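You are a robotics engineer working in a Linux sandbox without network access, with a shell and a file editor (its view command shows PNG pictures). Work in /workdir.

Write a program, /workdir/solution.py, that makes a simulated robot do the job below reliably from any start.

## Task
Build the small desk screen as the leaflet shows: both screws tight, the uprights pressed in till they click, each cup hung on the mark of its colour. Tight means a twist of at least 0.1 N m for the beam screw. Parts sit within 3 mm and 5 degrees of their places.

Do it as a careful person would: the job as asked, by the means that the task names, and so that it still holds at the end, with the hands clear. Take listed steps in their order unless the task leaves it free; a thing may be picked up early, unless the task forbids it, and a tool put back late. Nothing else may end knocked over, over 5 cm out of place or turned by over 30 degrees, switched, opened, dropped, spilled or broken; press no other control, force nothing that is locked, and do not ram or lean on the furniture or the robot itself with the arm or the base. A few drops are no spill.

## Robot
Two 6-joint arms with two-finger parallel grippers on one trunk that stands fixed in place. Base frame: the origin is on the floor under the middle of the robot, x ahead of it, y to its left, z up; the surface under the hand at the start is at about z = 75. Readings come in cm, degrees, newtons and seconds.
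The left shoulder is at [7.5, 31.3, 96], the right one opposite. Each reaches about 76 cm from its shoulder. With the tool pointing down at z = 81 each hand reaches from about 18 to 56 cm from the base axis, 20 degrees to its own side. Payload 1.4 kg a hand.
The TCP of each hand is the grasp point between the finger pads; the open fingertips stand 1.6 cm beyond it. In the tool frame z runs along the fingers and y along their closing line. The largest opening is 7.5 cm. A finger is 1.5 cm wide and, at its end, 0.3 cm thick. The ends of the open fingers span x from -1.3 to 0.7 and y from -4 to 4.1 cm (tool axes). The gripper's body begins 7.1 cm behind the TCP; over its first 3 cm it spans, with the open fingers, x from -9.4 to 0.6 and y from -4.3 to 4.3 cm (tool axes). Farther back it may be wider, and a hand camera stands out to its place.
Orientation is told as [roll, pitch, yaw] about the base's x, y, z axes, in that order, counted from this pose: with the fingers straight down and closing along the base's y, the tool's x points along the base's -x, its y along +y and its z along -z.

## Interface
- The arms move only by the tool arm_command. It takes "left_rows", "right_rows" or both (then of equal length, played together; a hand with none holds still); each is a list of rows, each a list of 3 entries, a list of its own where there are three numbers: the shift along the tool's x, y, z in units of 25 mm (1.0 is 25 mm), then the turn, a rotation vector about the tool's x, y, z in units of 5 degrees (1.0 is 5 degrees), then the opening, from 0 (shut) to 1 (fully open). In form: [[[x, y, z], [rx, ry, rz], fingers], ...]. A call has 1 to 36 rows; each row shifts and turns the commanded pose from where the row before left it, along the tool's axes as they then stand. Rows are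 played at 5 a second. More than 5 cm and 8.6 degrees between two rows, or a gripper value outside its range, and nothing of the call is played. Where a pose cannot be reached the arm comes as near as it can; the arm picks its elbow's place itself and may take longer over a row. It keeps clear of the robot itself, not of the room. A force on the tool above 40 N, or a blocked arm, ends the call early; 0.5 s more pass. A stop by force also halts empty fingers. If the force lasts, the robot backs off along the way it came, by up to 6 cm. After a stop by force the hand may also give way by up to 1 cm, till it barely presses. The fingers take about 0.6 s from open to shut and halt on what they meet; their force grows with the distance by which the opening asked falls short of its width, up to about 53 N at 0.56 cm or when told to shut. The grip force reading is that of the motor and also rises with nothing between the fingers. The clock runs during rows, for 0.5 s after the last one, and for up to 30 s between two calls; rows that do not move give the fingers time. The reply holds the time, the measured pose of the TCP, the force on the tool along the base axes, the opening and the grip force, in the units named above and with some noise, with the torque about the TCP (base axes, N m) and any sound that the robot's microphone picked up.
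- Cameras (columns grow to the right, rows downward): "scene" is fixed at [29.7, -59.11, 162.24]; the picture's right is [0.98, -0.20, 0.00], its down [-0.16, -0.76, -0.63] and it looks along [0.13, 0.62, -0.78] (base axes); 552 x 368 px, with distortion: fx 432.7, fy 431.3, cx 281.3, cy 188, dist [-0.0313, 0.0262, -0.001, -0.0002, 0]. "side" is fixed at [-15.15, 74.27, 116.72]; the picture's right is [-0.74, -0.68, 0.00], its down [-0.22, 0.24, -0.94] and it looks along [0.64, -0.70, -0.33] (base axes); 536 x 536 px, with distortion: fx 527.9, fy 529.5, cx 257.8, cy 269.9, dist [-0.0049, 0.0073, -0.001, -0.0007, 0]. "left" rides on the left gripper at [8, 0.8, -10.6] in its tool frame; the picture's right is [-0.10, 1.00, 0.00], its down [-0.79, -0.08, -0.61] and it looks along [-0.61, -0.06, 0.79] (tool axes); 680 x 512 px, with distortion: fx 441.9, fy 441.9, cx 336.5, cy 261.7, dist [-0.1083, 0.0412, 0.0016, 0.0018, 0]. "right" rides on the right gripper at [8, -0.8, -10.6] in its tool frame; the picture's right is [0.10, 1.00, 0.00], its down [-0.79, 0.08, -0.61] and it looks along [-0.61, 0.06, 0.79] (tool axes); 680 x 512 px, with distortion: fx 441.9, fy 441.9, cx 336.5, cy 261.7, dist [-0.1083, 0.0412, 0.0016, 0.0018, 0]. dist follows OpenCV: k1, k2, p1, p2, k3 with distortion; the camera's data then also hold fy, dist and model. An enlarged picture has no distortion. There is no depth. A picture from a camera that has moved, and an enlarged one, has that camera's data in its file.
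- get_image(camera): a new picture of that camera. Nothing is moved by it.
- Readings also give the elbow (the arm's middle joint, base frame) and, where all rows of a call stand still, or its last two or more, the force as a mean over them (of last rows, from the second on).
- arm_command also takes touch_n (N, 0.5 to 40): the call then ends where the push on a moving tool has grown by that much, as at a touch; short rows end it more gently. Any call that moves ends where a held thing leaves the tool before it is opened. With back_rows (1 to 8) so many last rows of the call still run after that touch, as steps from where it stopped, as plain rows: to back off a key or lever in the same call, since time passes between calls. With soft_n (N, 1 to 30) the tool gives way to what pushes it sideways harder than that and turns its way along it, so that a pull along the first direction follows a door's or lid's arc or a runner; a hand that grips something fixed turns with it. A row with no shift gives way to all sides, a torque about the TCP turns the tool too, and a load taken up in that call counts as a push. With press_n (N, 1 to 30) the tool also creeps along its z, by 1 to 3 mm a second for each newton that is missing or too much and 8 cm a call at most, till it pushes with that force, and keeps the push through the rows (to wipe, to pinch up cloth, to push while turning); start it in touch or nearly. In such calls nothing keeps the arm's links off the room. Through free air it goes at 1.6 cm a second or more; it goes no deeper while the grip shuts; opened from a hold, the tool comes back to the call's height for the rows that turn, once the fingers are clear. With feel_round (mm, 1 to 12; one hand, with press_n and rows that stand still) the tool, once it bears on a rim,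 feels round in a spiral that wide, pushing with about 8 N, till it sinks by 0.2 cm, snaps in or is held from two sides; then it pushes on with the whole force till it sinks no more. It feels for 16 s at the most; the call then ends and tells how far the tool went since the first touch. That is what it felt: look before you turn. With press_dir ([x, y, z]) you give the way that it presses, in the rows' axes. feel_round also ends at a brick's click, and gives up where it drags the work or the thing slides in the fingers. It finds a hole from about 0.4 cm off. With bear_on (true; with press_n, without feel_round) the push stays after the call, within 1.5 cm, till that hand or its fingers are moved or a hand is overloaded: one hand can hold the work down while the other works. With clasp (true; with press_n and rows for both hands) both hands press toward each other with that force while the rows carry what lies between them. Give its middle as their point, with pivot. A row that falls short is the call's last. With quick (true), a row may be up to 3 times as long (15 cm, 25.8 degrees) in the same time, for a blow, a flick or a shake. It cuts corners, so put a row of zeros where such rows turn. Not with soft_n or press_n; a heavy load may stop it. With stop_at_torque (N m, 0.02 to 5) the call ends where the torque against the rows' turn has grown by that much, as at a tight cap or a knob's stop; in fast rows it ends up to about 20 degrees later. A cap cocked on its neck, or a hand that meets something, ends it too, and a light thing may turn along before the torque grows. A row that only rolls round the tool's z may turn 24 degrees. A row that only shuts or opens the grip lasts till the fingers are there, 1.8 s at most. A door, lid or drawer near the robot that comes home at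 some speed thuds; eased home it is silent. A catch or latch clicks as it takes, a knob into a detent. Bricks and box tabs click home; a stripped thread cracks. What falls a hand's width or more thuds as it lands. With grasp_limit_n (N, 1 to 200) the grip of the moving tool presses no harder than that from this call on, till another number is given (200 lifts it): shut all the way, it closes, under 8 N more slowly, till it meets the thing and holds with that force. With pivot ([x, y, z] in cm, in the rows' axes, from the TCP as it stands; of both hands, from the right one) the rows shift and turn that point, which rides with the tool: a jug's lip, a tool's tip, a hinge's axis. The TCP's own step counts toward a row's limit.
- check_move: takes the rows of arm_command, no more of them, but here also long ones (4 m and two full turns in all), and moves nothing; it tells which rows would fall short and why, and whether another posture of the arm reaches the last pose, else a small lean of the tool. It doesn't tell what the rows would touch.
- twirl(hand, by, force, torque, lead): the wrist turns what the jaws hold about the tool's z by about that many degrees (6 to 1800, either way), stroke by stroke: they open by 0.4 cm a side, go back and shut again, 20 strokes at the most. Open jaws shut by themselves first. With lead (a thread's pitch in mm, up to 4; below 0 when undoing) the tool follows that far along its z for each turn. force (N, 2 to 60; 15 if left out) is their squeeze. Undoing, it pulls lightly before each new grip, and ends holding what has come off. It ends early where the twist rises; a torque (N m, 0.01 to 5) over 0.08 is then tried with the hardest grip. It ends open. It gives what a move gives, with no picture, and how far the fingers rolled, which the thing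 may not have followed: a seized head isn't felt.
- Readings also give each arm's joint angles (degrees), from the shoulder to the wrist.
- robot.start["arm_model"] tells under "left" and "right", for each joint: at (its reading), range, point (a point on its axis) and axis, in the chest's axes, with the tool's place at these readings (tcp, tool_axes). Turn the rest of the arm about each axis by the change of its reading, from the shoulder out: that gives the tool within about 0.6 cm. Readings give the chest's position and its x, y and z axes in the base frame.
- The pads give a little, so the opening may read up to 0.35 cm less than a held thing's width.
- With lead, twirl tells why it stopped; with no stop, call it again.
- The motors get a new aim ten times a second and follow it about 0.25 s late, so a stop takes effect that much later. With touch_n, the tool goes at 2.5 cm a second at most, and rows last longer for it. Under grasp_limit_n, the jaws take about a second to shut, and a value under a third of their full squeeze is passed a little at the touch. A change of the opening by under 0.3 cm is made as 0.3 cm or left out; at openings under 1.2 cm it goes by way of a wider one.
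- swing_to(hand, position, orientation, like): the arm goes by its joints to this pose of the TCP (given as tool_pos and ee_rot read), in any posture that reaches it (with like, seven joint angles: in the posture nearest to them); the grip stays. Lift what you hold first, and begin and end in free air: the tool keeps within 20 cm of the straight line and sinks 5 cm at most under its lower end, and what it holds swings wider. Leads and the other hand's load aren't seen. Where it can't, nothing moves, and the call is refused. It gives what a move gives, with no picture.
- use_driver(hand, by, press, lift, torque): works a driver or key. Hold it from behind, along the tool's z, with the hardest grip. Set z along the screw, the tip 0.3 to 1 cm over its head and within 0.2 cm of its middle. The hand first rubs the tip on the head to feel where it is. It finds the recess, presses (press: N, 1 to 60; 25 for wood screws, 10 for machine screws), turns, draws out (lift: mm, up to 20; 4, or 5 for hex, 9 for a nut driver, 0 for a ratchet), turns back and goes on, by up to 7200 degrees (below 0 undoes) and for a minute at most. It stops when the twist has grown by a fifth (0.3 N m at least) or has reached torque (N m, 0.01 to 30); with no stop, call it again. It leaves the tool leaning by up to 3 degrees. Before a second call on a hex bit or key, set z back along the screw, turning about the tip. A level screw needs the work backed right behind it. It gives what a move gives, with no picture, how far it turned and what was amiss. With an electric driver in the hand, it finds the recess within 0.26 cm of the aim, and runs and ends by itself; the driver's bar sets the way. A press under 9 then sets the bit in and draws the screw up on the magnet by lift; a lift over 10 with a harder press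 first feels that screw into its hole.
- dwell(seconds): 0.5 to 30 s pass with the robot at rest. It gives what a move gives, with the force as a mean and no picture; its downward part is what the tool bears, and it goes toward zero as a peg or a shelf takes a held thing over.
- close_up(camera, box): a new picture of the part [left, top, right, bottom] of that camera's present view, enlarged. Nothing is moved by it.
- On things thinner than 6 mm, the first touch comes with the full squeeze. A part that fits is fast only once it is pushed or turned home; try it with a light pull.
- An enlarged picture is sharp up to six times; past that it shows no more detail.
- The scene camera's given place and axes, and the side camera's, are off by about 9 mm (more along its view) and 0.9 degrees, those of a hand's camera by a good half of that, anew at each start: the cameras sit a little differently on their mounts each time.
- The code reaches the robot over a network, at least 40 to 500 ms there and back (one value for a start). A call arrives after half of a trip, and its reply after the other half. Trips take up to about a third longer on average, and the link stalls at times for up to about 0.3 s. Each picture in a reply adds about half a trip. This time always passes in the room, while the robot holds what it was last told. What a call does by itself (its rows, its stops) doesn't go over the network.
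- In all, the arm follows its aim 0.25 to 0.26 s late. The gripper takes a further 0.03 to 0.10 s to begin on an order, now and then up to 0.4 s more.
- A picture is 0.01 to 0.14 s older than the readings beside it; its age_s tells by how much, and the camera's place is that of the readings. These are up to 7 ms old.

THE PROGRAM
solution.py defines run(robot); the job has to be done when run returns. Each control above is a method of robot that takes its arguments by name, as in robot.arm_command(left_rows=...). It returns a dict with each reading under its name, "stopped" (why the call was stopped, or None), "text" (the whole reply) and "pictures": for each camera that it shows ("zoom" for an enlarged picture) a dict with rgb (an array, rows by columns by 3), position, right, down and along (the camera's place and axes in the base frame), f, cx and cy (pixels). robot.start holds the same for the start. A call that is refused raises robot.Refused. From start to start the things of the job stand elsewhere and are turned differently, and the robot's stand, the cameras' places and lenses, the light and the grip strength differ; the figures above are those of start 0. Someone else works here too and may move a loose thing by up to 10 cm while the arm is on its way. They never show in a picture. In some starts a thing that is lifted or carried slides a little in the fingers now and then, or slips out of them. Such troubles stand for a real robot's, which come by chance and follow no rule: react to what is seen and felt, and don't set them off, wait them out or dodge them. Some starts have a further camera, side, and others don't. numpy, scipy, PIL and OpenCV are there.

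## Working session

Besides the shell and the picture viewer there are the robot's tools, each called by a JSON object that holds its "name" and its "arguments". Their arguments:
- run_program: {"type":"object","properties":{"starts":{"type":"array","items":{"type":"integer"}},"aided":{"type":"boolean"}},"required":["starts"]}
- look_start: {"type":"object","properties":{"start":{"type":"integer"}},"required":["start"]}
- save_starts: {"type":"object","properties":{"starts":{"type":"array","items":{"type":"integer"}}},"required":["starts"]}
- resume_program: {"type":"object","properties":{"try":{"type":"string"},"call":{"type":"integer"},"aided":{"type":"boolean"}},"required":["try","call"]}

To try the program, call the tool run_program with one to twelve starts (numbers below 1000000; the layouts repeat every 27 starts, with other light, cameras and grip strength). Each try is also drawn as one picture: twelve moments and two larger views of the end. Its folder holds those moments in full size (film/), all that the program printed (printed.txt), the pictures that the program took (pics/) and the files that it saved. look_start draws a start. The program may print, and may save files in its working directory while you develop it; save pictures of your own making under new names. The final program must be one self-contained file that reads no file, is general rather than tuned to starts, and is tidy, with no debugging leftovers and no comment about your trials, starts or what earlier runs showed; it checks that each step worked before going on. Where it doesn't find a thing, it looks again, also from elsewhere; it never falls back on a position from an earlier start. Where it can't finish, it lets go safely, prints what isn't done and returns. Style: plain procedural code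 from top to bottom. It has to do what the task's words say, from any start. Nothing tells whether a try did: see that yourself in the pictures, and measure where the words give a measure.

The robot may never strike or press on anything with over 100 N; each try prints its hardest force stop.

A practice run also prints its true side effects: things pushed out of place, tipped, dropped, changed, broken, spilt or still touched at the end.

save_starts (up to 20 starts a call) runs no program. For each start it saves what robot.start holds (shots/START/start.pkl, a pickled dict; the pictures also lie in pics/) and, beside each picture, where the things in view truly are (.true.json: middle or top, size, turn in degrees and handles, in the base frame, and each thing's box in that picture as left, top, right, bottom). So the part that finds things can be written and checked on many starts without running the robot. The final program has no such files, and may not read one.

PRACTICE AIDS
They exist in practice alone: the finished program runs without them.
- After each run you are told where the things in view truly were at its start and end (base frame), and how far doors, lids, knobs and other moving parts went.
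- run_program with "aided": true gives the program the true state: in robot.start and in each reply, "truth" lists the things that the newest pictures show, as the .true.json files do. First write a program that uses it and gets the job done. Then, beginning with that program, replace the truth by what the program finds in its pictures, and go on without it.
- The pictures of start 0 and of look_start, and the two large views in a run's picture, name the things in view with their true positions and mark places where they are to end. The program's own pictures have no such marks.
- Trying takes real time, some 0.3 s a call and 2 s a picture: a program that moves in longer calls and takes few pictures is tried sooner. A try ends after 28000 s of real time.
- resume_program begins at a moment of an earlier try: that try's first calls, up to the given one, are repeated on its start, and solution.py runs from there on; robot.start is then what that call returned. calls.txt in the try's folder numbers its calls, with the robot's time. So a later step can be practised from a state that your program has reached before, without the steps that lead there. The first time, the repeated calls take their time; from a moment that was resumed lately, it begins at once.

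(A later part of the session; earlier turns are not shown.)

View /workdir/runs/044_start89/film.png

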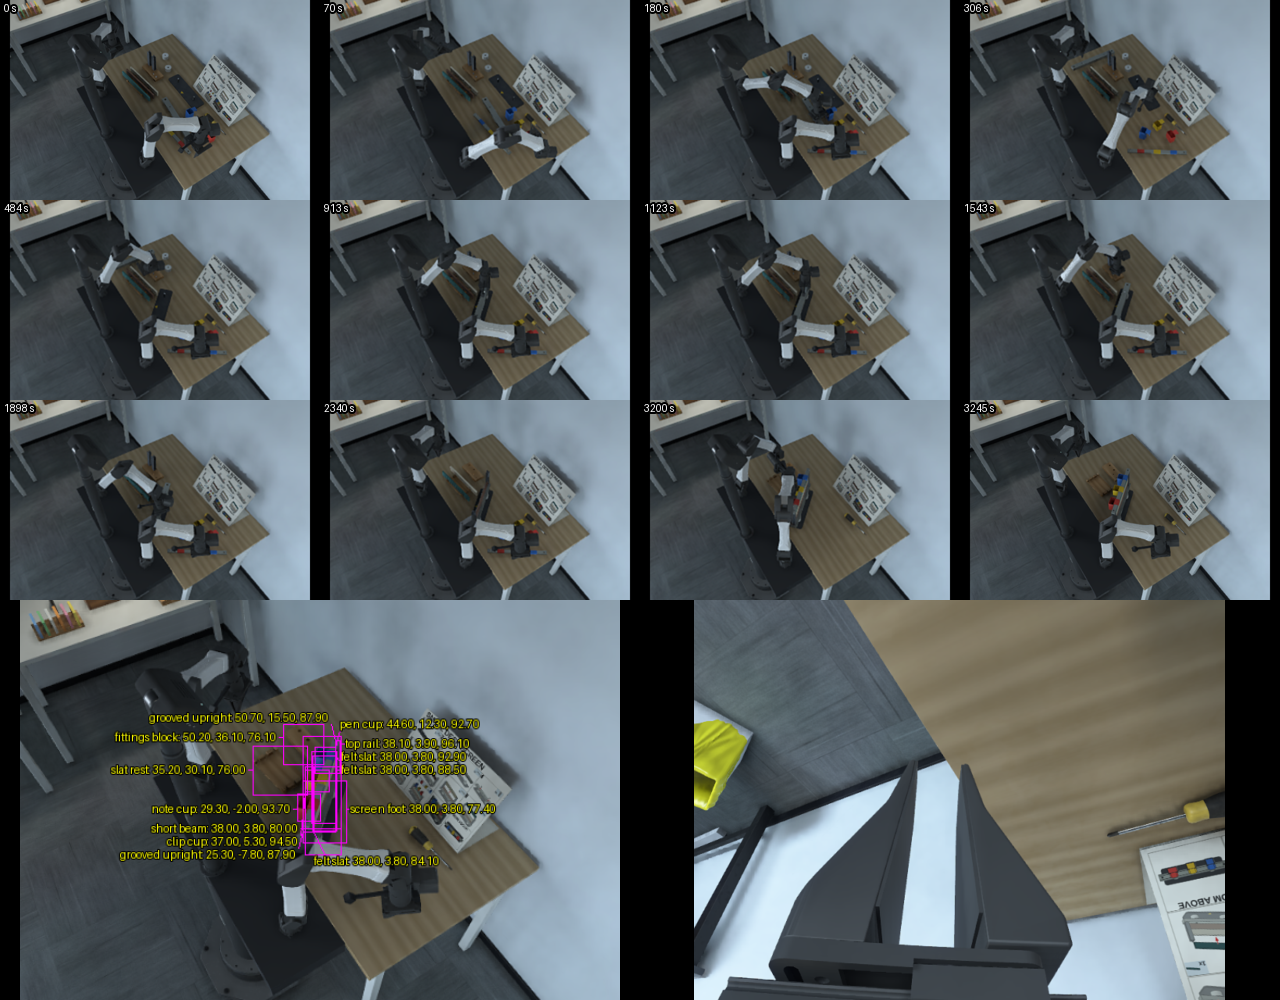

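```bash
cd /workdir/dev && awk '/===== screw 1/,/===== screw 2/' ../runs/044_start89/trace.txt | grep -v "follow\|fingers\|SHOW\|likely" | cut -c1-200 | head -120
```

```text
===== screw 1
  grasp left screw 1 appeal 8.00 8.00 8.00 at [0.00 0.00 1.55] lean 0.00 1.10 elbow (81.61 76.52)
  grasp right screw 1 appeal -2121.41 -1043.70 -78.32 at [0.00 0.00 1.55] lean 0.00 1.10 elbow (17.45 12.99)
  grasp left screw 1 appeal 8.00 8.00 8.00 at [0.00 0.00 1.55] lean 0.00 1.10 elbow (81.61 76.52)
  grasp right screw 1 appeal -2121.41 -1043.70 -78.32 at [0.00 0.00 1.55] lean 0.00 1.10 elbow (17.45 12.99)
  way 8 0 3 0.00
  travel left [-7.13 44.82 71.08 65.78 0.71 -67.82] corners 3
  track left 33 miss [-0.16 -0.40 -0.04 0.04 -0.23 0.52]
  is there screw 1 0.90
  track left 7 miss [-0.10 -0.60 0.36 -0.02 -0.15 0.09]
  is there screw 1 0.98
  track left 5 miss [0.01 -0.34 -0.11 0.34 -0.23 0.04]
   settle left [0.08 0.00 0.46 0.06 0.15 -0.11]
    pulse left [0.00 0.45 0.00 -0.39 0.41 0.24] got [-0.21 0.40 0.01 -0.50 0.28 0.41] thr [0.79 1.50 1.00 0.71 0.91 1.20]
   settle left [0.10 -0.07 0.15 0.18 0.09 0.05]
    pulse left [0.00 0.23 0.00 0.16 0.19 -0.24] got [0.01 0.11 0.01 0.03 0.01 -0.20] thr [0.79 1.58 1.00 0.88 1.02 1.16]
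   settle left [0.08 -0.04 0.07 0.07 0.04 0.03]
    pulse left [0.00 0.12 0.00 0.12 0.18 -0.02] got [0.05 -0.01 0.17 -0.03 0.00 -0.08] thr [0.79 1.67 1.00 1.03 1.14 1.09]
   settle left [0.05 0.05 0.01 -0.08 -0.02 -0.06]
  gripped screw 1 0.94 1.10 [-0.05 -0.04 0.01 0.05 0.01 0.07]
  track left 5 miss [0.01 0.45 0.32 -0.36 0.02 -0.06] screw 1 [0.00 -0.29 -0.15 0.09 0.16 0.00]
  track left 6 miss [0.02 0.72 -0.30 0.15 0.00 0.00] screw 1 [0.00 -0.29 -0.15 0.10 0.16 0.01]
  in hand screw 1 [0.04 -0.01 0.02 2.05 -0.11 0.04] 0.94
  way 8 1 3 1.52
  travel left [-32.43 41.48 73.79 67.85 1.15 -92.99] corners 3
  track left 18 miss [0.01 -0.14 -0.42 -0.04 0.15 0.22] screw 1 [0.00 -0.30 -0.17 0.03 0.17 0.01]
  viewpoint right [44.38 10.15 81.54] 20 [51.78 -7.17 95.72] 1.70 1.00
  travel right [15.70 63.88 72.19 49.52 74.74 -108.13] corners 2
  track right 30 miss [-0.15 -0.18 -0.59 0.47 -0.72 0.74]
  watch left screw 1 (0.97 0.96 0.99) [-0.07 0.29 4.28 0.50 0.40 -0.02] sd [0.09 0.02 0.13 0.43 0.54 2.55]
  watch right screw 1 (0.93 0.93 1.00) [-0.19 0.28 4.47 0.46 0.24 -0.00] sd [0.02 0.03 0.03 0.43 0.51 2.55]
  track left 6 miss [-0.00 -0.33 0.03 0.24 0.12 -0.11] screw 1 [0.00 -0.29 -0.17 0.04 0.17 0.01]
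   settle left [0.08 0.08 -0.58 -0.00 -0.08 0.00]
    pulse left [0.00 0.45 0.00 -0.45 -0.38 -0.13] got [0.03 1.55 -0.01 -0.39 -0.51 -0.08] thr [0.79 1.54 1.00 0.80 1.10 1.15]
   settle left [-0.08 0.23 0.53 0.94 0.57 -0.04]
    pulse left [0.00 -0.45 0.00 -0.12 0.31 0.00] got [0.06 -0.90 0.00 -0.08 0.32 -0.02] thr [0.79 1.34 1.00 0.87 1.12 1.15]
   settle left [0.01 0.01 -0.07 0.10 0.25 -0.01]
  watch left screw 1 (0.97 0.98 0.97) [-0.02 0.09 2.27 -0.08 -0.23 -0.11] sd [0.03 0.02 0.05 0.36 0.41 2.55]
  watch right screw 1 (0.92 0.95 1.00) [-0.04 0.09 2.30 -0.05 -0.21 -0.10] sd [0.02 0.03 0.03 0.36 0.39 2.55]
   dip 0.20 [-0.04 0.08 2.23 -0.11 -0.23 -0.09] [2.23]
   dip 0.60 [-0.02 -0.04 1.81 -0.65 -0.37 -0.07] [1.81]
   dip 1.00 [-0.02 -0.10 1.34 -1.08 -0.48 -0.05] [1.34]
  watch left screw 1 (0.97 0.95 0.97) [-0.03 -0.09 1.33 -1.09 -0.42 -0.12] sd [0.04 0.02 0.06 0.37 0.56 2.56]
  watch right screw 1 (0.96 0.95 0.00) [-0.03 -0.09 1.33 -1.06 -0.42 -0.11] sd [0.04 0.03 0.06 0.37 0.56 2.56]
ENTER screw 1 0 2.00 [-0.02 -0.13 1.33] [-0.03 -0.09 1.33 -1.06 -0.42 -0.11]
CHECKPOINT entered_screw 1 call 479 t 853.60 cpu 120.01
  track left 4 miss [-0.04 0.11 -0.60 0.84 -0.11 -0.08] screw 1 [0.00 -0.29 -0.16 0.05 0.17 0.01]
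LOWER [-0.07 -0.04 0.67 -0.31 -0.15 -0.06]
  watch left screw 1 (0.98 0.98 0.98) [-0.05 -0.11 0.67 -0.45 -0.14 -0.01] sd [0.04 0.02 0.06 0.40 0.67 2.56]
  watch right screw 1 (0.95 0.98 0.00) [-0.05 -0.11 0.67 -0.42 -0.14 -0.01] sd [0.04 0.03 0.07 0.40 0.67 2.56]
CENTRE [-0.02 -0.17 0.06 -0.46 -0.13 0.02] [0.03 -0.05 0.00 -0.04 0.00 0.02]
   settle left [0.02 0.17 -0.06 0.46 0.13 -0.02]
    pulse left [0.00 0.00 0.00 -0.35 -0.34 -0.23] got [0.10 -0.02 -0.00 0.01 0.00 -0.10] thr [0.79 1.34 1.00 1.02 1.21 1.26]
   settle left [0.02 0.17 -0.06 0.45 0.13 -0.02]
    pulse left [0.00 0.00 0.00 -0.36 -0.34 -0.14] got [0.03 0.14 0.11 -0.72 -0.10 -0.22] thr [0.79 1.34 1.00 0.79 1.32 1.17]
   settle left [0.09 -0.08 0.05 -0.08 -0.01 0.10]
    pulse left [0.00 0.00 0.00 0.29 -0.24 0.24] got [0.05 0.04 -0.02 0.01 0.01 0.12] thr [0.79 1.34 1.00 1.18 1.44 1.32]
   settle left [0.08 -0.07 0.07 -0.04 -0.00 0.09]
    pulse left [0.00 0.00 0.00 0.26 -0.25 0.12] got [-0.04 -0.01 0.02 -0.06 -0.00 0.08] thr [0.79 1.34 1.00 1.33 1.55 1.36]
   settle left [0.09 -0.09 0.08 -0.09 -0.01 0.09]
    pulse left [0.00 0.00 0.00 0.32 -0.24 0.05] got [0.04 0.00 -0.01 -0.03 -0.00 0.02] thr [0.79 1.34 1.00 1.48 1.66 1.40]
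   settle left [0.09 -0.10 0.08 -0.13 -0.02 0.07]
    pulse left [0.00 0.00 0.00 0.35 -0.24 0.05] got [0.06 0.00 -0.03 -0.01 -0.01 0.11] thr [0.79 1.34 1.00 1.63 1.70 1.33]
   settle left [0.09 -0.10 0.08 -0.14 -0.03 -0.05]
    pulse left [0.00 0.00 0.00 0.34 -0.23 0.05] got [0.01 -0.00 0.01 0.00 0.01 0.06] thr [0.79 1.34 1.00 1.70 1.70 1.32]
   settle left [0.09 -0.10 0.08 -0.14 -0.04 -0.11]
    pulse left [0.00 0.00 0.00 0.33 -0.24 0.05] got [0.00 0.01 -0.03 0.08 -0.03 -0.01] thr [0.79 1.34 1.00 1.70 1.70 1.38]
   settle left [0.09 -0.10 0.08 -0.14 -0.04 -0.11]
    pulse left [0.00 0.00 0.00 0.26 -0.21 0.06] got [-0.01 -0.00 0.00 0.00 -0.01 0.04] thr [0.79 1.34 1.00 1.70 1.70 1.40]
   settle left [0.09 -0.10 0.08 -0.14 -0.04 -0.14]
    pulse left [0.00 0.00 0.00 0.25 -0.20 0.05] got [-0.15 -0.03 0.05 -0.10 0.01 0.22] thr [0.79 1.34 1.00 1.70 1.70 1.23]
   settle left [0.09 -0.09 0.08 -0.17 -0.06 -0.37]
  watch left screw 1 (0.72 0.99 0.97) [-0.07 -0.04 0.47 -0.05 0.04 0.81] sd [0.04 0.02 0.06 0.41 0.65 2.56]
  watch right screw 1 (0.84 0.94 0.00) [-0.07 -0.04 0.47 -0.04 0.07 0.83] sd [0.05 0.03 0.06 0.41 0.65 2.56]
CENTRE [-0.07 -0.05 -0.15 -0.06 0.07 0.57] [0.00 -0.05 -0.00 -0.02 -0.00 -0.26]
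   settle left [0.07 0.05 0.15 0.06 -0.07 -0.57]
    pulse left [0.00 -0.28 0.00 0.14 -0.25 -0.00] got [-0.02 -0.03 0.02 -0.07 -0.07 -0.03] thr [0.79 1.42 1.00 1.70 1.70 1.17]
   settle left [0.06 0.01 0.16 -0.02 -0.03 -0.57]
    pulse left [0.00 -0.25 0.00 0.21 -0.18 0.00] got [0.01 0.00 -0.01 -0.01 -0.02 -0.01] thr [0.79 1.50 1.00 1.70 1.70 1.17]
   settle left [0.05 0.01 0.16 -0.03 -0.02 -0.57]
    pulse left [0.00 -0.26 0.00 0.22 -0.16 0.00] got [-0.03 -0.05 0.03 0.05 0.01 0.02] thr [0.79 1.59 1.00 1.70 1.70 1.17]
   settle left [0.05 0.01 0.15 -0.04 -0.02 -0.57]
    pulse left [0.00 -0.22 0.00 0.16 -0.17 0.00] got [0.07 -0.04 0.03 -0.06 -0.01 0.01] thr [0.79 1.67 1.00 1.70 1.70 1.17]
   settle left [0.05 0.01 0.14 -0.06 -0.02 -0.56]
    pulse left [-0.43 0.00 0.00 0.14 0.45 0.00] got [-0.12 0.10 -0.06 0.24 0.37 -0.02] thr [0.93 1.67 1.00 1.55 1.21 1.17]
   settle left [0.08 0.08 0.13 0.12 -0.15 -0.55]
    pulse left [-0.36 0.00 0.00 -0.14 0.45 -0.18] got [-0.29 -0.02 -0.02 -0.01 0.91 -0.19] thr [1.03 1.67 1.00 0.94 1.04 1.16]
   settle left [0.16 0.05 0.05 0.30 -1.04 -0.20]
    pulse left [0.00 0.00 0.00 -0.08 -0.45 -0.02] got [-0.11 0.01 0.01 -0.02 0.03 -0.00] thr [1.03 1.67 1.00 1.04 1.70 1.18]
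   settle left [0.09 0.02 0.04 0.30 -1.08 -0.08]
    pulse left [0.00 0.00 0.00 0.00 -0.45 -0.00] got [-0.07 -0.02 0.01 0.02 0.01 -0.01] thr [1.03 1.67 1.00 1.04 1.70 1.18]
   settle left [0.04 -0.00 0.04 0.30 -1.09 -0.00]
    pulse left [0.00 0.00 0.00 0.04 -0.35 -0.00] got [-0.02 -0.03 0.01 0.00 -0.01 0.01] thr [1.03 1.67 1.00 1.60 1.70 1.18]
   settle left [0.03 -0.01 0.04 0.30 -1.09 0.01]
  watch left screw 1 (0.91 0.98 0.98) [-0.03 -0.04 0.64 -0.11 1.11 0.24] sd [0.04 0.02 0.06 0.41 0.64 2.56]
  watch right screw 1 (0.94 0.96 0.00) [-0.03 -0.04 0.64 -0.12 1.12 0.29] sd [0.04 0.03 0.06 0.41 0.64 2.56]
CENTRE [-0.03 0.02 0.01 -0.12 1.11 0.04] [-0.00 0.02 -0.00 -0.01 -0.01 -0.24]
  travel right [-35.00 0.00 105.00 65.00 0.00 0.00] corners 2
  track right 30 miss [0.10 0.01 -0.20 -0.11 0.20 -0.00]
  track left 8 miss [-0.02 0.61 -0.02 -0.18 0.08 -0.05]
CHECKPOINT in_screw 1 call 516 t 896.60 cpu 124.97
  way 8 0 5 0.00
  travel left [-26.58 40.97 76.40 62.01 14.86 84.00] corners 3
  track left 31 miss [-0.10 -0.06 -0.51 0.29 -0.25 -0.41]
  track left 8 miss [-0.01 -0.69 0.48 -0.27 -0.16 -0.01]
  track left 2 miss [-0.01 -0.04 0.01 -0.01 -0.00 -0.01]
   settle left [0.02 0.11 -0.65 0.34 0.44 0.09]
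    pulse left [0.00 0.45 0.00 -0.39 0.44 0.06] got [-0.07 0.78 -0.05 -0.44 0.29 0.08] thr [1.03 1.42 1.00 0.97 1.16 1.21]
   settle left [-0.03 0.08 -0.13 0.11 0.29 0.01]
    pulse left [0.00 0.18 0.00 0.11 0.17 -0.00] got [0.11 -0.00 0.01 0.32 0.01 -0.07] thr [1.03 1.50 1.00 1.38 1.27 1.18]
   settle left [0.07 0.03 -0.13 -0.01 0.08 0.02]
    pulse left [0.00 0.18 0.00 -0.27 0.18 0.10] got [0.04 0.22 -0.02 -0.72 0.29 0.01] thr [1.03 1.46 1.00 0.75 1.15 1.30]
   settle left [-0.19 0.04 0.03 -0.08 0.58 -0.01]
    pulse left [0.00 0.00 0.00 0.45 -0.37 -0.21] got [0.02 0.02 -0.02 0.85 -0.86 -0.61] thr [1.03 1.67 1.00 1.15 1.53 1.01]
   settle left [0.23 0.03 0.04 0.07 -0.47 0.43]
    pulse left [0.00 0.00 0.00 -0.45 0.45 0.26] got [-0.04 -0.06 0.03 -0.44 0.58 0.37] thr [1.03 1.67 1.00 0.77 1.00 1.17]
   settle left [0.02 0.01 0.04 -0.07 0.04 0.26]
  track left 8 miss [0.03 0.12 0.08 0.05 0.13 0.32]
  track left 9 miss [0.01 0.07 -0.09 0.06 0.23 0.10]
  track left 9 miss [-0.02 -0.12 -0.09 -0.15 0.10 0.50]
```

```bash
cd /workdir/dev && cat mate.py
```

```text
from haul import *
# ---------------------------------------------------------------- putting a part in its seat
# For each kind: the places on it where it first meets what takes it; then, for each narrow place
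# that it has to pass, how far above its seat that is and the miss allowed along and about its axes.

SCREW_START = 0.52
TIPS = {"spacer": [(0, 0, 0)], "beam": [(-STUD, 0, 0), (STUD, 0, 0)], "screw": [(0, 0, -2)], "upright": [(0, 0, -1.8)],
        "slat": [(-16.5, 0, 0), (16.5, 0, 0)], "rail": [(-POST, 0, 0), (POST, 0, 0)]}
GATES = {"spacer": [(4.0, [0.05, 0.05, 0.12, 1.2, 1.2, 90])],
         "beam": [(1.0, [0.05, 0.05, 0.12, 1, 0.4, 0.25])],
         "screw": [(2.0, [0.04, 0.04, 0.1, 2, 2, 90])],
         "upright": [(1.8, [0.04, 0.04, 0.12, 0.8, 0.8, 1])],
         "slat": [(1.1, [0.05, 0.08, 0.25, 1.2, 0.7, 0.28]), (0, [0.12, 0.08, 0.25, 1.2, 0.7, 0.28])],
         "rail": [(1.1, [0.06, 0.06, 0.12, 1.5, 0.4, 0.25])],
         "cup": [(1.5, [0.15, 0.06, 0.15, 1, 1.5, 1])]}
SUPPORTS = {"screw": ["beam"], "upright": ["beam"], "slat": UPRIGHTS, "rail": UPRIGHTS, "cup": ["rail"]}


def tips_of(name):
    return np.array([(0, CUPS[name][1] - LIP, CUPS[name][2] - 1.9)] if name in CUPS else TIPS[kind_of(name)])


def tip_of(name):
    return shift(*np.mean(tips_of(name), 0))


def gates_of(name):
    stack = SEATS["rail"][2, 3] - SEATS[name][2, 3] if name in SLATS else 0
    return [(stack + height, np.array(room)) for height, room in GATES[kind_of(name)]]


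def entry_of(name):
    """How high above its seat a part first meets what takes it."""
    return gates_of(name)[0][0]


def seat_of(name):
    """Where a part belongs in the room, going by the parts that take it."""
    supports = SUPPORTS.get(kind_of(name), [])
    if supports == UPRIGHTS:
        left, right = (apply(where(upright), (0, 0, 14.2)) for upright in UPRIGHTS)
        along = unit(right - left)
        across = unit(np.cross(Z, along))
        return pose(np.c_[along, across, np.cross(along, across)], (left + right) / 2) @ inverse(SEATS["rail"]) @ SEATS[name]
    return where(supports[0]) @ inverse(SEATS[supports[0]]) @ SEATS[name] if supports else where("foot") @ SEATS[name]


def seat_miss(name):
    """How the part stands to its seat, in the seat's axes."""
    return gap(seat_of(name), where(name))


def tip_misses(name):
    """How far each tip of the part is from its place, in the seat's axes."""
    return apply(inverse(seat_of(name)) @ where(name), tips_of(name)) - tips_of(name)


def is_down_to(name, height):
    """Whether each tip of the part is over its place, and less than this high above it."""
    return (abs(tip_misses(name)[:, :2]) < 1.1).all() and tip_misses(name)[:, 2].max() < height


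def after_contact(hand):
    """Pressing may have shifted things a little: the arm in its play, the foot on the table, a part in the fingers."""
    loosen((hand, "slack"), np.full(6, 0.1))
    loosen_flat("foot", 0.03, 0.1)
    if held_by(hand):
        loosen_grip(held_by(hand), 0.03, 1.2 if held_by(hand) in SLATS else 0.4)


def post_watcher(robot, hand, name):
    """Bring the other hand's camera to where it sees the part meet its seat."""
    seat, entry = seat_of(name), entry_of(name)
    tips = apply(shift(z=entry + 0.3) @ seat, tips_of(name))
    points = [tip + offset for tip in tips for offset in 1.3 * np.array([X, -X, Y, -Y, 0 * Z])]
    others = reading_for(hand, np.array([tool_for(name, shift(z=up) @ seat) for up in (entry, entry + 3, entry / 2, 0)]))[0]
    span = np.linalg.norm(tips[0] - tips[-1])
    set_grip(robot, OTHER[hand], 0.5)
    for _ in range(2):
        goal = viewpoint(OTHER[hand], points, (15 + span / 2, 42 + span), 20, others, camera_pose(hand)[:3, 2], [name], 2.5)
        if goal is not None and travel(robot, OTHER[hand], goal):
            return True
    return False


def watch(robot, name, eyes):
    """Look closely at a part and at its seat; tells for each of the two whether it was seen."""
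    spots = [(tip, 3.5 if name in SPACERS else 2.5) for tip in apply(where(name), tips_of(name))]
    loosen(name, [0.01, 0.01, 0.01, 0.1, 0.1, 0.1])
    seen = {"part": False, "seat": False}
    for eye in eyes:
        shares = look(robot, eye, ["foot", *SUPPORTS.get(kind_of(name), []), name], spots)
        seen["part"] |= shares[name] > 0
        seen["seat"] |= any(shares[support] > 0 for support in SUPPORTS.get(kind_of(name), ["foot"]))
        trace("  watch", eye, name, list(shares.values()), seat_miss(name), "sd", np.sqrt(np.diag(relative_rates(name, "foot") @ COVER @ relative_rates(name, "foot").T)))  #dbg
    return seen


def shoulder_lines(hand, name):
    """How far each tip of the part moves for one degree of the shoulder."""
    return np.array([joint_rates(arm_frames(hand), shift(*tip))[:3] @ SHOULDER for tip in apply(where(name), tips_of(name))])


def waiting_place(hand, name, height, room, aside=(0, 0)):
    """Where a part waits above a narrow place, so that a turn of the shoulder alone takes its tips through.

    A long part waits tilted, as its far end will sink faster. A slat that is between the uprights isn't pulled back.
    """
    lines, heights = shoulder_lines(hand, name), tip_misses(name)[:, 2]
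    if name in SLATS and heights.min() < entry_of(name) - 0.25:
        heights = np.where(heights < height - 0.25, heights, np.maximum(heights, height + 0.4))
    else:
        level = height - 0.6 * (name in SLATS)
        heights = level + (height + 2 * room[2] - level) * lines[:, 2] / lines[:, 2].max()
    slope = np.degrees((heights[0] - heights[-1]) / max(np.ptp(tips_of(name)[:, 0]), 1))
    back = (heights.mean() - height) * lines.mean(0) / lines[:, 2].mean()
    return shift(*back) @ seat_of(name) @ shift(*aside, height) @ spin(Y, slope)


def line_up(robot, hand, name, eyes, height, room, aside):
    """Hold a part at its waiting place, by turns nudging it and looking; tells whether it is near."""
    tip = tip_of(name)
    for attempt in range(6):
        goal = waiting_place(hand, name, height, room, aside)
        miss = np.linalg.norm(gap(where(name) @ tip, goal @ tip) / room)
        if not still_held(robot, hand, name) or reading_for(hand, tool_for(name, goal))[1] < 0:
            return False
        if attempt == 5 or attempt and miss < 1.2 + 0.4 * attempt:
            return miss < 4
        if pose_distance(where(name), goal) > 1.2:
            glide(robot, hand, tool_for(name, shift(z=0.2) @ goal), 0.4)
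        settle(robot, hand, goal @ tip, PLACE[name] @ tip, room, 14)
        watch(robot, name, eyes)


def dip(robot, hand, name, height):
    """Lower the part by the shoulder alone, till each tip is down to this height above its place or one is far below that."""
    for extra in (0.2, 0.6, 1.0, 1.5, 2.0):
        left = tip_misses(name)[:, 2] - height
        if left.max() < 0.05 or left.min() < (-3 if name in SLATS else -0.7):
            break
        rest, angle = rest_aim(hand, ARM[hand]["read"]), (left / -shoulder_lines(hand, name)[:, 2]).max()
        play(robot, hand, [rest + SHOULDER * (FRICTION + extra + angle / 2)] * 2 + [rest + SHOULDER * angle / 2])
        trace("   dip", extra, seat_miss(name), tip_misses(name)[:, 2])  #dbg
    after_contact(hand)


def fetch(robot, name):
    """Take a part in a way that suits its seat, by way of another place if that makes it easier; tells whether it is in a hand."""
    seat, rise = seat_of(name) @ shift(z=SCREW_START * (name in SCREWS)), entry_of(name) + 2
    needs = rise, FINE_BEND
    direct = best_grasp(name, seat @ likenesses(name), needs)["appeal"]
    if direct < COMFORTABLE and name not in SCREWS + UPRIGHTS:
        place, worth = choose_stopover(name, lying_ways(name), seat, needs)
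        if worth > max(HOPELESS, direct + 2) and not move_part(robot, name, place):
            return False
    grasp = pick_up(robot, name, seat, needs, max(4, rise - seat_miss(name)[2]) if CARRIER[name] == "foot" else 4)
    if grasp:
        relabel(name, inverse(grasp["goal"]) @ seat)
    elif name in PLACE and has_fallen(name) and direct < HOPELESS:
        place, worth = choose_stopover(name, lying_ways(name), where(name), ROUGH)
        if worth > HOPELESS:
            move_part(robot, name, place)
    return bool(grasp)


def present(robot, hand, name):
    """Hold a part a little above its seat; tells which cameras see it there."""
    staging = shift(0, -2, entry_of(name) + 1.4) if name in CUPS else shift(z=entry_of(name) + 2)
    if not carry(robot, hand, name, seat_of(name) @ staging):
        return []
    eyes = [hand] + [OTHER[hand]] * post_watcher(robot, hand, name)
    if not watch(robot, name, eyes)["seat"]:
        relocate(robot, "foot")
        return []
    sunk = entry_of(name) + 0.6 - tip_misses(name)[:, 2].min()
    if sunk > 0:
        glide(robot, hand, shift(z=sunk + 0.4) @ where(hand), 0.4)
    glide(robot, hand, tool_for(name, shift(z=0.35) @ waiting_place(hand, name, *gates_of(name)[0])), 0.4)
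    return eyes


def pass_gate(robot, hand, name, eyes, height, room):
    """Bring the tips of a part past a narrow place, trying a little to one side or another where one bears on its rim."""
    depth = 0.5 if name in SLATS else 0.4
    for attempt in range(6):
        misses = tip_misses(name)
        if misses[:, 2].max() < height - depth / 2 or np.ptp(misses[:, 2]) > 3.5:
            break
        in_line = attempt == 0 and height < entry_of(name) and abs(misses[:, 1]).max() < 0.1
        if not in_line and not line_up(robot, hand, name, eyes, height, room, RANDOM.normal(size=2) * 0.06 * (attempt > 1)):
            break
        dip(robot, hand, name, height - depth)
        watch(robot, name, eyes)
        trace("ENTER", name, attempt, height, tip_misses(name), seat_miss(name))  #dbg
    return CARRIER.get(name) == hand and is_down_to(name, height - depth / 2)


def lower(robot, hand, name, eyes, height):
    """Lower a part that has entered its seat till it is this high above it, or gets no farther."""
    stalls = 0
    while seat_miss(name)[2] > height + 0.1 and stalls < 2:
        before = seat_miss(name)[2]
        goal = max(before - 1.5, height - 0.1)
        glide(robot, hand, tool_for(name, shift(z=goal) @ seat_of(name)), 0.3, -3 * Z)
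        trace("LOWER", seat_miss(name))  #dbg
        stalls += seat_miss(name)[2] > (before + goal) / 2
    after_contact(hand)
    watch(robot, name, eyes)
```

```bash
cd /workdir/dev && awk '/===== screw 1/,/===== screw 2/' ../runs/044_start89/trace.txt | grep "STROKE\|PUT\|BEAM\|SQUARED\|REPLY\|CHECKP\|travel\|grasp" | cut -c1-220 | tail -n +9
```

```text
  travel right [-35.00 0.00 105.00 65.00 0.00 0.00] corners 2
CHECKPOINT in_screw 1 call 516 t 896.60 cpu 124.97
  travel left [-26.58 40.97 76.40 62.01 14.86 84.00] corners 3
STROKE h 0.49 ((80.90 -38.00)) w 0.94 [0.04 0.09 0.06] head [0.09 0.00 1.68]
REPLY 546 arm_command stopped in row 6 (left hand): the force on the tool passed its limit at 40 N (the readings are from after the stop); the commanded pose is now the measured one
STROKE h 0.50 ((80.80 -49.00)) w 0.94 [-0.08] head [0.67 0.25 1.88]
BEAM DOUBT [0.06 -0.39 0.59 0.10 -2.71 -2.34] [0.08 0.02 0.12 0.04 -0.80 1.07]
STROKE h 0.25 ((80.80 144.00)) w 0.94 [0.07 0.08 0.05] head [0.16 -0.20 1.67]
PUT screw 1 False ((screw 1 [-0.70 -0.53 -0.02] 0.00 0))
  grasp left beam appeal 8.00 8.00 8.00 at [0.00 0.00 2.00] lean 0.00 4.00 elbow (91.27 87.39)
  grasp right beam appeal 7.67 8.00 8.00 at [0.00 0.00 2.06] lean 5.00 4.00 elbow (62.92 57.60)
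  travel left [-43.80 34.24 88.39 58.49 -2.43 -94.14] corners 3
SQUARED [-0.01 -0.19 0.55 0.12 -2.48 -1.28] [0.00 0.04 0.11 -0.02 -0.41 0.98]
  travel left [35.00 0.00 105.00 65.00 0.00 0.00] corners 2
  travel left [-26.07 41.65 74.94 62.71 14.81 84.00] corners 2
STROKE h 0.26 ((80.80 -26.00)) w 0.94 [0.08 -0.00 0.06] head [0.13 0.06 1.74]
PUT screw 1 False ((screw 1 [-0.46 -0.48 -0.01] 0.00 0))
  grasp left beam appeal 8.00 8.00 8.00 at [0.00 0.00 2.00] lean 0.00 4.00 elbow (90.80 86.89)
  grasp right beam appeal 7.67 8.00 8.00 at [0.00 0.00 2.06] lean 5.00 4.00 elbow (61.93 56.50)
  travel left [-43.97 35.19 87.02 58.92 -2.15 -93.33] corners 3
SQUARED [0.04 -0.12 0.55 0.12 -2.39 -1.03] [0.05 0.06 0.14 0.03 -0.30 0.97]
  travel left [35.00 0.00 105.00 65.00 0.00 0.00] corners 2
  travel left [-26.09 41.89 74.46 62.98 14.80 84.00] corners 2
STROKE h 0.19 ((80.70 168.00)) w 0.94 [0.09 0.06 0.04] head [0.12 0.10 1.64]
PUT screw 1 False ((screw 1 [-0.42 -0.48 0.05] -0.00 0))
  grasp left beam appeal 8.00 8.00 8.00 at [0.00 0.00 2.00] lean 0.00 4.00 elbow (90.69 86.78)
  grasp right beam appeal 7.67 8.00 8.00 at [0.00 0.00 2.06] lean 5.00 4.00 elbow (61.83 56.39)
  travel left [-43.82 35.27 86.86 58.89 -2.06 -93.00] corners 3
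SQUARED [0.06 -0.20 0.57 0.21 -2.26 -0.83] [0.07 -0.05 0.17 0.05 -0.34 0.96]
  travel left [35.00 0.00 105.00 65.00 0.00 0.00] corners 2
  travel left [-26.03 41.48 75.06 62.80 14.76 84.00] corners 2
STROKE h 0.13 ((80.70 -2.00)) w 0.92 [0.09 0.05 0.05] head [0.27 -0.11 1.74]
PUT screw 1 False ((screw 1 [-0.40 -0.45 -0.01] -0.00 0))
  grasp left beam appeal 8.00 8.00 8.00 at [0.00 0.00 2.00] lean 0.00 4.00 elbow (90.82 86.92)
  grasp right beam appeal 7.67 8.00 8.00 at [0.00 0.00 2.06] lean 5.00 4.00 elbow (61.67 56.22)
  travel left [-43.99 34.89 87.49 58.48 -2.09 -92.75] corners 3
SQUARED [0.07 -0.17 0.55 0.36 -2.15 -0.67] [0.08 -0.05 0.17 0.07 -0.28 0.92]
  travel left [35.00 0.00 105.00 65.00 0.00 0.00] corners 2
  travel left [-26.05 41.72 74.65 62.98 14.78 84.00] corners 2
STROKE h 0.09 ((80.60 -175.00)) w 0.92 [0.01 0.04 0.06] head [0.22 -0.02 1.64]
PUT screw 1 False ((screw 1 [-0.36 -0.47 0.04] 0.00 0))
  grasp left beam appeal 8.00 8.00 8.00 at [0.00 0.00 2.00] lean 0.00 4.00 elbow (90.62 86.71)
  grasp right beam appeal 7.67 8.00 8.00 at [0.00 0.00 2.06] lean 5.00 4.00 elbow (61.64 56.18)
  travel left [-43.90 34.83 87.61 58.15 -2.10 -92.74] corners 3
SQUARED [-0.01 -0.03 0.12 0.68 0.24 -0.29] [-0.01 0.02 0.16 -0.01 -0.08 0.07]
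  travel left [35.00 0.00 105.00 65.00 0.00 0.00] corners 2
  travel left [-26.14 41.90 74.35 63.12 14.78 84.00] corners 2
STROKE h 0.16 ((80.60 17.00)) w 0.94 [0.02 0.08 0.06] head [0.04 0.13 1.64]
STROKE h 0.12 ((80.50 -151.00)) w 0.94 [0.07 0.08 0.12] head [0.05 0.00 1.63]
STROKE h 0.09 ((80.50 44.00)) w 0.90 [0.08 0.06 0.05] head [0.05 -0.03 1.69]
STROKE h 0.06 ((80.40 -125.00)) w 0.90 [0.05 0.10 0.06] head [-0.04 -0.08 1.69]
STROKE h 0.01 ((80.40 76.00)) w 0.90 [0.06 0.08 0.25] head [-0.00 0.01 1.67]
STROKE h 0.00 ((80.40 34.00)) w 0.90 [0.24 0.25 0.34] head [0.09 -0.16 1.73]
STROKE h -0.00 ((80.40 32.00)) w 0.90 [0.23 0.23 0.30] head [0.10 0.02 1.75]
PUT screw 1 True ((screw 1 [-0.47 -0.51 0.03] -0.00 0))
CHECKPOINT done_screw 1 call 885 t 1526.90 cpu 162.66
```

```bash
cd /workdir/dev && grep -n "PUT screw 1 False" ../runs/044_start89/trace.txt | head -1; awk '/REPLY 546/,/PUT screw 1 False/' ../runs/044_start89/trace.txt | grep "SHOW\|track\|STROKE" | cut -c1-160; sed -n 540,580p ../runs/044_start89/calls.txt | cut -c1-120; cat look.py x4.py; cat move.py
```

```text
1184:PUT screw 1 False ((screw 1 [-0.70 -0.53 -0.02] 0.00 0))
  track left 8 miss [0.17 -0.39 0.09 4.34 7.17 40.09]
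STROKE h 0.50 ((80.80 -49.00)) w 0.94 [-0.08] head [0.67 0.25 1.88]
  track left 3 miss [0.04 -0.04 0.01 0.04 -0.21 -0.52]
  SHOW 552 left 2 t 953.20
  SHOW 554 left 2 t 953.20
  track left 8 miss [-0.03 0.05 0.16 -0.05 0.11 0.52]
  track left 9 miss [-0.02 0.00 0.02 -0.12 0.28 0.49]
  track left 9 miss [-0.05 -0.08 -0.07 -0.10 0.02 0.51]
STROKE h 0.25 ((80.80 144.00)) w 0.94 [0.07 0.08 0.05] head [0.16 -0.20 1.67]
  track left 6 miss [0.07 0.71 -0.46 0.22 0.01 0.03]
540 941.5 s arm_command
541 942.3 s swing_to
542 942.4 s get_image
543 942.7 s close_up
544 944.4 s arm_command
545 945.6 s arm_command
546 947.3 s arm_command
547 948.5 s arm_command
548 949.7 s arm_command
549 950.5 s swing_to
550 952.4 s arm_command
551 953.2 s swing_to
552 953.2 s get_image
553 953.5 s close_up
554 954.6 s get_image
555 954.9 s close_up
556 956.9 s arm_command
557 957.9 s arm_command
558 959.1 s arm_command
559 961.9 s arm_command
560 965.0 s arm_command
561 968.0 s arm_command
562 969.2 s arm_command
563 970.9 s arm_command
564 971.7 s swing_to
565 974.1 s arm_command
566 979.0 s arm_command
567 979.8 s swing_to
568 979.9 s get_image
569 982.6 s arm_command
570 982.7 s get_image
571 985.2 s arm_command
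572 986.2 s arm_command
573 987.2 s arm_command
574 988.2 s arm_command
575 989.2 s arm_command
576 993.2 s arm_command
577 994.4 s arm_command
578 996.2 s arm_command
579 997.3 s arm_command
580 999.5 s arm_command
from plan import *
# ---------------------------------------------------------------- looking


def take_view(robot, hand):
    loosen_arms(0.025)
    return make_view(robot.get_image(camera=hand)["pictures"][hand])


def take_close_views(robot, hand, view, spots):
    """Enlarged pictures round spots, each a point of the room and a radius."""
    views = []
    for point, radius in spots:
        point = apply(inverse(camera_pose(hand)), [point])
        half = np.clip(radius * view["f"][0] / max(point[0, 2], 1), 45, 200) * view["size"] / view["size"][1]
        if in_picture(view, point)[0] and half[1] < 200:
            middle = np.clip(project(view, point)[0], half, view["size"] - half)
            corners = np.r_[middle - half, middle + half].round().astype(int).tolist()
            views.append(make_view(robot.close_up(camera=hand, box=corners)["pictures"]["zoom"]))
    return views


def look(robot, hand, names, spots=()):
    """Take pictures with one hand and follow these things in them; tells the share of each that was seen."""
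    view = take_view(robot, hand)
    views = [view] + take_close_views(robot, hand, view, spots)
    shares = {name: follow(hand, views, name, 0.5, True) for name in names}
    show(hand, views)  #dbg
    return shares


def viewpoint(hand, points, distances, steepness, others=None, across=None, skip=(), margin=3.5):
    """Joint readings from which the hand's camera sees the points well, or None.

    The camera looks down at about the given steepness, across a given direction if one is given,
    and the arm keeps clear of the other one at each of the readings others.
    """
    count, middle = 10000, np.mean(points, 0)
    azimuth, rise = RANDOM.uniform(-np.pi, np.pi, count), np.radians(np.clip(RANDOM.normal(steepness, 15, count), 8, 88))
    sight = np.c_[np.cos(azimuth) * np.cos(rise), np.sin(azimuth) * np.cos(rise), -np.sin(rise)]
    distance = RANDOM.uniform(*distances, count)
    right = unit(np.cross(sight, Z))
    cameras = np.zeros((count, 4, 4)) + np.eye(4)
    aside = Rotation.from_euler("zyx", RANDOM.normal((0, 0, -17), (30, 14, 6), (count, 3)), degrees=True).as_matrix()
    cameras[:, :3, :3] = np.stack([right, np.cross(sight, right), sight], -1) @ aside
    cameras[:, :3, 3] = middle - sight * distance[:, None]
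    reads, room = reading_for(hand, cameras @ inverse(ARM[hand]["mount"]))
    local = (np.array(points) - cameras[:, None, :3, 3]) @ cameras[:, :3, :3]
    u, v = abs(local[..., 0]) / np.maximum(local[..., 2], 1), local[..., 1] / np.maximum(local[..., 2], 1)
    framed = ((u < 0.7) & (abs(v) < 0.54) & ((v < -0.16) | (u > 0.22 + 0.8 * v + ARM[hand]["width"] / 26))).mean(1)
    merit = 3 * framed - distance / 30 - abs(np.degrees(rise) - steepness) / 50
    merit -= (joint_distance(reads, ARM[hand]["read"]) + joint_distance(reads, HOME)) / 150
    if across is not None:
        merit += abs(np.cross(unit(sight * [1, 1, 0]), unit(across * [1, 1, 0]))[:, 2])
    ranked, order = np.array([k for k in np.argsort(-merit) if room[k] > 5]), []
    for first in range(0, min(len(ranked), 1200), 150):
        if len(order) < 20:
            some = ranked[first:first + 150]
            order += list(some[clearance(hand, reads[some], ARM[hand]["width"], surroundings(hand), load_points(hand), others) > margin])
    other = OTHER[hand]
    solids = body_solids(arm_frames(other, None if others is None else others[0]), ARM[other]["width"], True)
    solids += [(where(name),) + solid for name in PLACE if name not in skip for solid in SHAPES[name]["solids"]]
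    order = order[:30]
    for k in order:
        merit[k] -= 3 * hidden(local[k], [(inverse(cameras[k]) @ solid[0],) + solid[1:] for solid in solids]).mean()
    trace("  viewpoint", hand, middle, len(order), *([] if not len(order) else [cameras[max(order, key=merit.__getitem__)][:3, 3], merit[order].max(), framed[max(order, key=merit.__getitem__)]]))  #dbg
    return reads[max(order, key=merit.__getitem__)] if order else None
CASES={0:('brown slat',X,40,1),1:('rail',X,85,5),2:('beam',X,85,4),3:('pen',X,-50,1),4:('pen',X,45,1),5:('note',Y,60,1),6:('upright 1',X,45,1),7:('spacer 1',X,80,2),8:('clip',X,75,1.5),9:('teal slat',X,-40,1)}
def which(robot):
    for s in CASES:
        if np.allclose(pickle.load(open(f'/workdir/shots/{s}/start.pkl','rb'))['left_tool_pos'],robot.start['left_tool_pos'],atol=0.2): return CASES[s]
def tip_over(robot,name,axis,angle,up):
    T=spin(axis,angle); way=shift(z=TABLE+up-apply(T,outer_points(name))[:,2].min())@T
    poses,cost=free_places(name,[way],surroundings(None,[name,'table']))
    poses=poses[np.argsort(cost+np.hypot(poses[:,0,3]-38,abs(poses[:,1,3])-25)/8)[:300]][::8]
    g=best_grasp(name,poses,(0,0)); hand=g['hand']
    if not(take(robot,name,g) and carry(robot,hand,name,g['goal'])): return False
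    set_grip(robot,hand,7.5); draw_back(robot,hand); attach(name,hand); PLACE[name]=inverse(where(hand))@g['goal']; ARM[hand]['dropped']=True
    still_held(robot,hand,name); return name in PLACE
def body(robot):
    name,axis,angle,up=which(robot)
    begin_belief(robot.start); begin_driving(robot); survey(robot)
    if not tip_over(robot,name,axis,angle,up): trace('RESULT not found'); return
    checkpoint('fallen')
    for attempt in range(3):
        if name not in PLACE or not has_fallen(name): break
        way=shift(z=TABLE-SHAPES[name]['edges'][:,2].min()+6*(name in UPRIGHTS))
        if name in UPRIGHTS:
            g=pick_up(robot,name,flat_pose(33,14,40,86),ROUGH); trace('RESULT upright',bool(g))
            if g: carry(robot,g['hand'],name,g['goal']); look(robot,g['hand'],[name]); break
            continue
        place,worth=choose_stopover(name,[way],flat_pose(36,0,0,92),ROUGH)
        trace('RESULT moved',move_part(robot,name,place))
    robot.get_image(camera='scene'); trace('RESULT',name,tilt_of(where(name)) if name in PLACE else None,[r for r in against_truth() if r[0]==name])
def run(robot): harness(robot,body)
from find import *
# ---------------------------------------------------------------- driving the soft joints
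# A joint moves only once its aim leads it by more than its friction. Long moves carry that lead
# along; the last millimetres are made by short pulses, after which the aim returns to rest.

FRICTION = np.array([0.4, 1.1, 0.9, 0.7, 0.6, 0.6])
REST_LEAD = np.array([0, -0.15, -0.15, 0, 0, 0])
STIFFNESS = 100 * np.radians([80, 80, 80, 16, 16, 16])
PULSE_FLOOR = np.array([1.0, 1.7, 1.5, 1.0, 1.1, 1.1])
PULSE_GAIN = np.array([0.35, 0.35, 0.65, 0.33, 0.4, 0.4])
JOINT_SETS = [[3, 4, 5], [0, 3, 4, 5], [1, 3, 4, 5], [0, 1, 3, 4, 5], [0, 1, 2, 3, 4, 5]]
SHOULDER, ELBOW = np.eye(6)[1:3]
FOLD = np.array([0, -0.5, 1, -0.5, 0, 0])
OPEN = 7.5
WEIGHT = {"beam": 3.0, "rail": 1.2, "cup": 0.5, "slat": 0.6}


def begin_driving(robot):
    for hand in HANDS:
        ARM[hand].update(grip=OPEN, held=0, dropped=False, refused=[], missed=[], threshold=np.array([PULSE_FLOOR] * 2))
        take_aim(robot, hand)


def take_readings(reply):
    for hand in HANDS:
        arm_has_moved(hand, read_joints(reply, hand))
        ARM[hand]["width"] = reply[hand + "_opening"]
    return reply


def force_lead(hand, read, force, point):
    """The lead of the aim that makes a point of the tool (in the tool's axes) push with this force."""
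    frames = link_frames(hand, read)
    return force @ joint_rates(frames, shift(*apply(frames[6], point)))[:3] * np.degrees(1) / STIFFNESS


def rest_aim(hand, read):
    """The aim under which the arm, with its load, stays at these readings."""
    name = held_by(hand)
    load = force_lead(hand, read, WEIGHT.get(kind_of(name), 0) * Z, PLACE[name][:3, 3]) if name else 0
    return read + REST_LEAD + load


def take_aim(robot, hand):
    """In free air, set the aim anew after a call that has left it unknown."""
    aim = np.clip(rest_aim(hand, ARM[hand]["read"]), LOWEST + 1, HIGHEST - 1)
    T = link_frames(hand, aim)[6]
    R = T[:3, :3] @ DOWN
    angles = np.degrees([np.arctan2(R[2, 1], R[2, 2]), -np.arcsin(R[2, 0]), np.arctan2(R[1, 0], R[0, 0])])
    try:
        take_readings(robot.swing_to(hand=hand, position=T[:3, 3].tolist(), orientation=angles.tolist()))
        ARM[hand].update(aim=aim, lost=False)
    except robot.Refused:
        trace("REFUSED swing", hand, aim)  #dbg
        ARM[hand].update(aim=ARM[hand].get("aim", aim), lost=False)


def play(robot, hand, aims, **options):
    """Send the arm through a list of aims, one row each, or more where a row would be too long."""
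    arm, rows, ends = ARM[hand], [], []
    for aim in np.clip(aims, LOWEST - 1, HIGHEST + 1):
        last = ends[-1] if ends else arm["aim"]
        step = gap(link_frames(hand, last)[6], link_frames(hand, aim)[6])
        pieces = 1 + int(max(np.linalg.norm(step[:3]) / 4.5, np.linalg.norm(step[3:]) / 8))
        frames = link_frames(hand, np.linspace(last, aim, pieces + 1))[6]
        for before, after, end in zip(frames, frames[1:], np.linspace(last, aim, pieces + 1)[1:]):
            step = gap(before, after)
            rows.append([(step[:3] / 2.5).tolist(), (step[3:] / 5).tolist(), arm["grip"] / OPEN])
            ends.append(end)
    for first in range(0, len(rows), 36):
        reply = take_readings(robot.arm_command(**{hand + "_rows": rows[first:first + 36]}, **options))
        arm["aim"] = ends[first:first + 36][-1]
        reply["stopped"] = reply["stopped"] or "out of reach" * ("out of reach" in reply["text"])
        if reply["stopped"]:
            trace("STOPPED", hand, reply["stopped"])  #dbg
            arm["aim"] = rest_aim(hand, arm["read"])
            arm["dropped"] |= "left the tool" in reply["stopped"]
            break
    arm["lost"] |= bool(reply["stopped"])
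    if reply["stopped"] == "out of reach":
        arm["refused"].append(arm["read"])
        take_aim(robot, hand)
    return reply


def set_grip(robot, hand, width, **options):
    ARM[hand]["grip"] = float(np.clip(width, 0, OPEN))
    return play(robot, hand, [ARM[hand]["aim"]] * 2, **options)


def track(robot, hand, reads, push=0 * Z):
    """Move through a list of joint readings, a row each, pushing with a force on the way."""
    arm, reads = ARM[hand], np.array(reads)
    ahead = np.gradient(np.vstack([arm["read"], reads]), axis=0)[1:] if len(reads) > 1 else reads - arm["read"]
    heading = np.clip(ahead * len(reads) / 0.25, -1, 1)
    aims = [rest_aim(hand, read) + FRICTION * sign + force_lead(hand, read, push, 0 * Z) for read, sign in zip(reads, heading)]
    first = aims[0] - reads[0] + arm["read"]
    for read in reads[:-1]:
        arm_has_moved(hand, read)
    reply = play(robot, hand, [first] + aims + [aims[-1], aims[-1] if push.any() else rest_aim(hand, reads[-1])])
    trace("  track", hand, len(reads), "miss", arm["read"] - reads[-1], *([held_by(hand), force_lead(hand, arm["read"], Z, PLACE[held_by(hand)][:3, 3])] if held_by(hand) else []))  #dbg
    return reply


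def relax(robot, hand):
    return play(robot, hand, np.linspace(ARM[hand]["aim"], rest_aim(hand, ARM[hand]["read"]), 4)[1:])


def straight_way(hand, start, goal, count):
    move = gap(start, goal)
    return reading_for(hand, np.array([start @ nudge(move * part) for part in np.linspace(0, 1, count + 1)[1:]]))


def glide(robot, hand, goal, stride=0.8, push=0 * Z):
    """Move the tool along a straight line, by about stride cm a row and as far as the joints allow."""
    reads, room = straight_way(hand, where(hand), goal, 2 + int(pose_distance(where(hand), goal) / stride))
    count = np.cumprod(room > min(reading_for(hand, where(hand))[1], 0) - 0.3).sum()
    trace("GLIDE CUT", hand, count, len(reads)) if count < len(reads) else 0  #dbg
    if count:
        track(robot, hand, reads[:count], push)


def pulse(robot, hand, wanted):
    """Tap the joints on by small angles, and learn from the outcome how hard each has to be tapped.

    An elbow that moves untapped shows that the arm's aim is folded otherwise than was thought.
    """
    arm = ARM[hand]
    before, sign = arm["read"], np.sign(wanted) * (abs(wanted) > 0.012)
    size = np.minimum(abs(wanted + arm["play"] + sign * PLAY), 0.45)
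    slot = (sign > 0).astype(int), np.arange(6)
    rest, tap = rest_aim(hand, before), sign * (arm["threshold"][slot] + size / PULSE_GAIN)
    play(robot, hand, [rest + tap * (1 - ELBOW), rest] + [rest, rest + tap * ELBOW, rest] * bool(tap @ ELBOW))
    if not tap @ ELBOW:
        arm["aim"] = arm["aim"] + 0.7 * ((arm["read"] - before) @ ELBOW) * FOLD
    short = np.clip(size - sign * (arm["read"] - before), -0.15, 0.1) * abs(sign)
    arm["threshold"][slot] = np.clip(arm["threshold"][slot] + 0.5 * short / PULSE_GAIN, 0.5 * PULSE_FLOOR, 1.7 * PULSE_FLOOR)
    trace("    pulse", hand, sign * size, "got", arm["read"] - before, "thr", arm["threshold"][slot] / PULSE_FLOOR)  #dbg


def settle(robot, hand, goal, tip, room, tries=10):
    """Pulse until the frame tip, which rides on the tool, is at goal; room is the miss allowed along and about its axes.

    The wrist's joints answer a pulse best, so the others are used only where it can't do without them.
    """
    for attempt in range(tries + 1):
        frames = arm_frames(hand)
        miss = gap(frames[6] @ tip, goal) / room
        trace("   settle", hand, miss * room)  #dbg
        if np.linalg.norm(miss) < 1.2 or attempt == tries or np.linalg.norm((miss * room)[:3]) > 3:
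            break
        for joints in JOINT_SETS:
            rates, wanted = joint_rates(frames, frames[6] @ tip)[:, joints] / np.array(room)[:, None], np.zeros(6)
            wanted[joints] = np.linalg.solve(rates.T @ rates + 0.5 * np.eye(len(joints)), rates.T @ miss)
            if np.linalg.norm(miss - rates @ wanted[joints]) < 0.9:
                break
        pulse(robot, hand, wanted)
```

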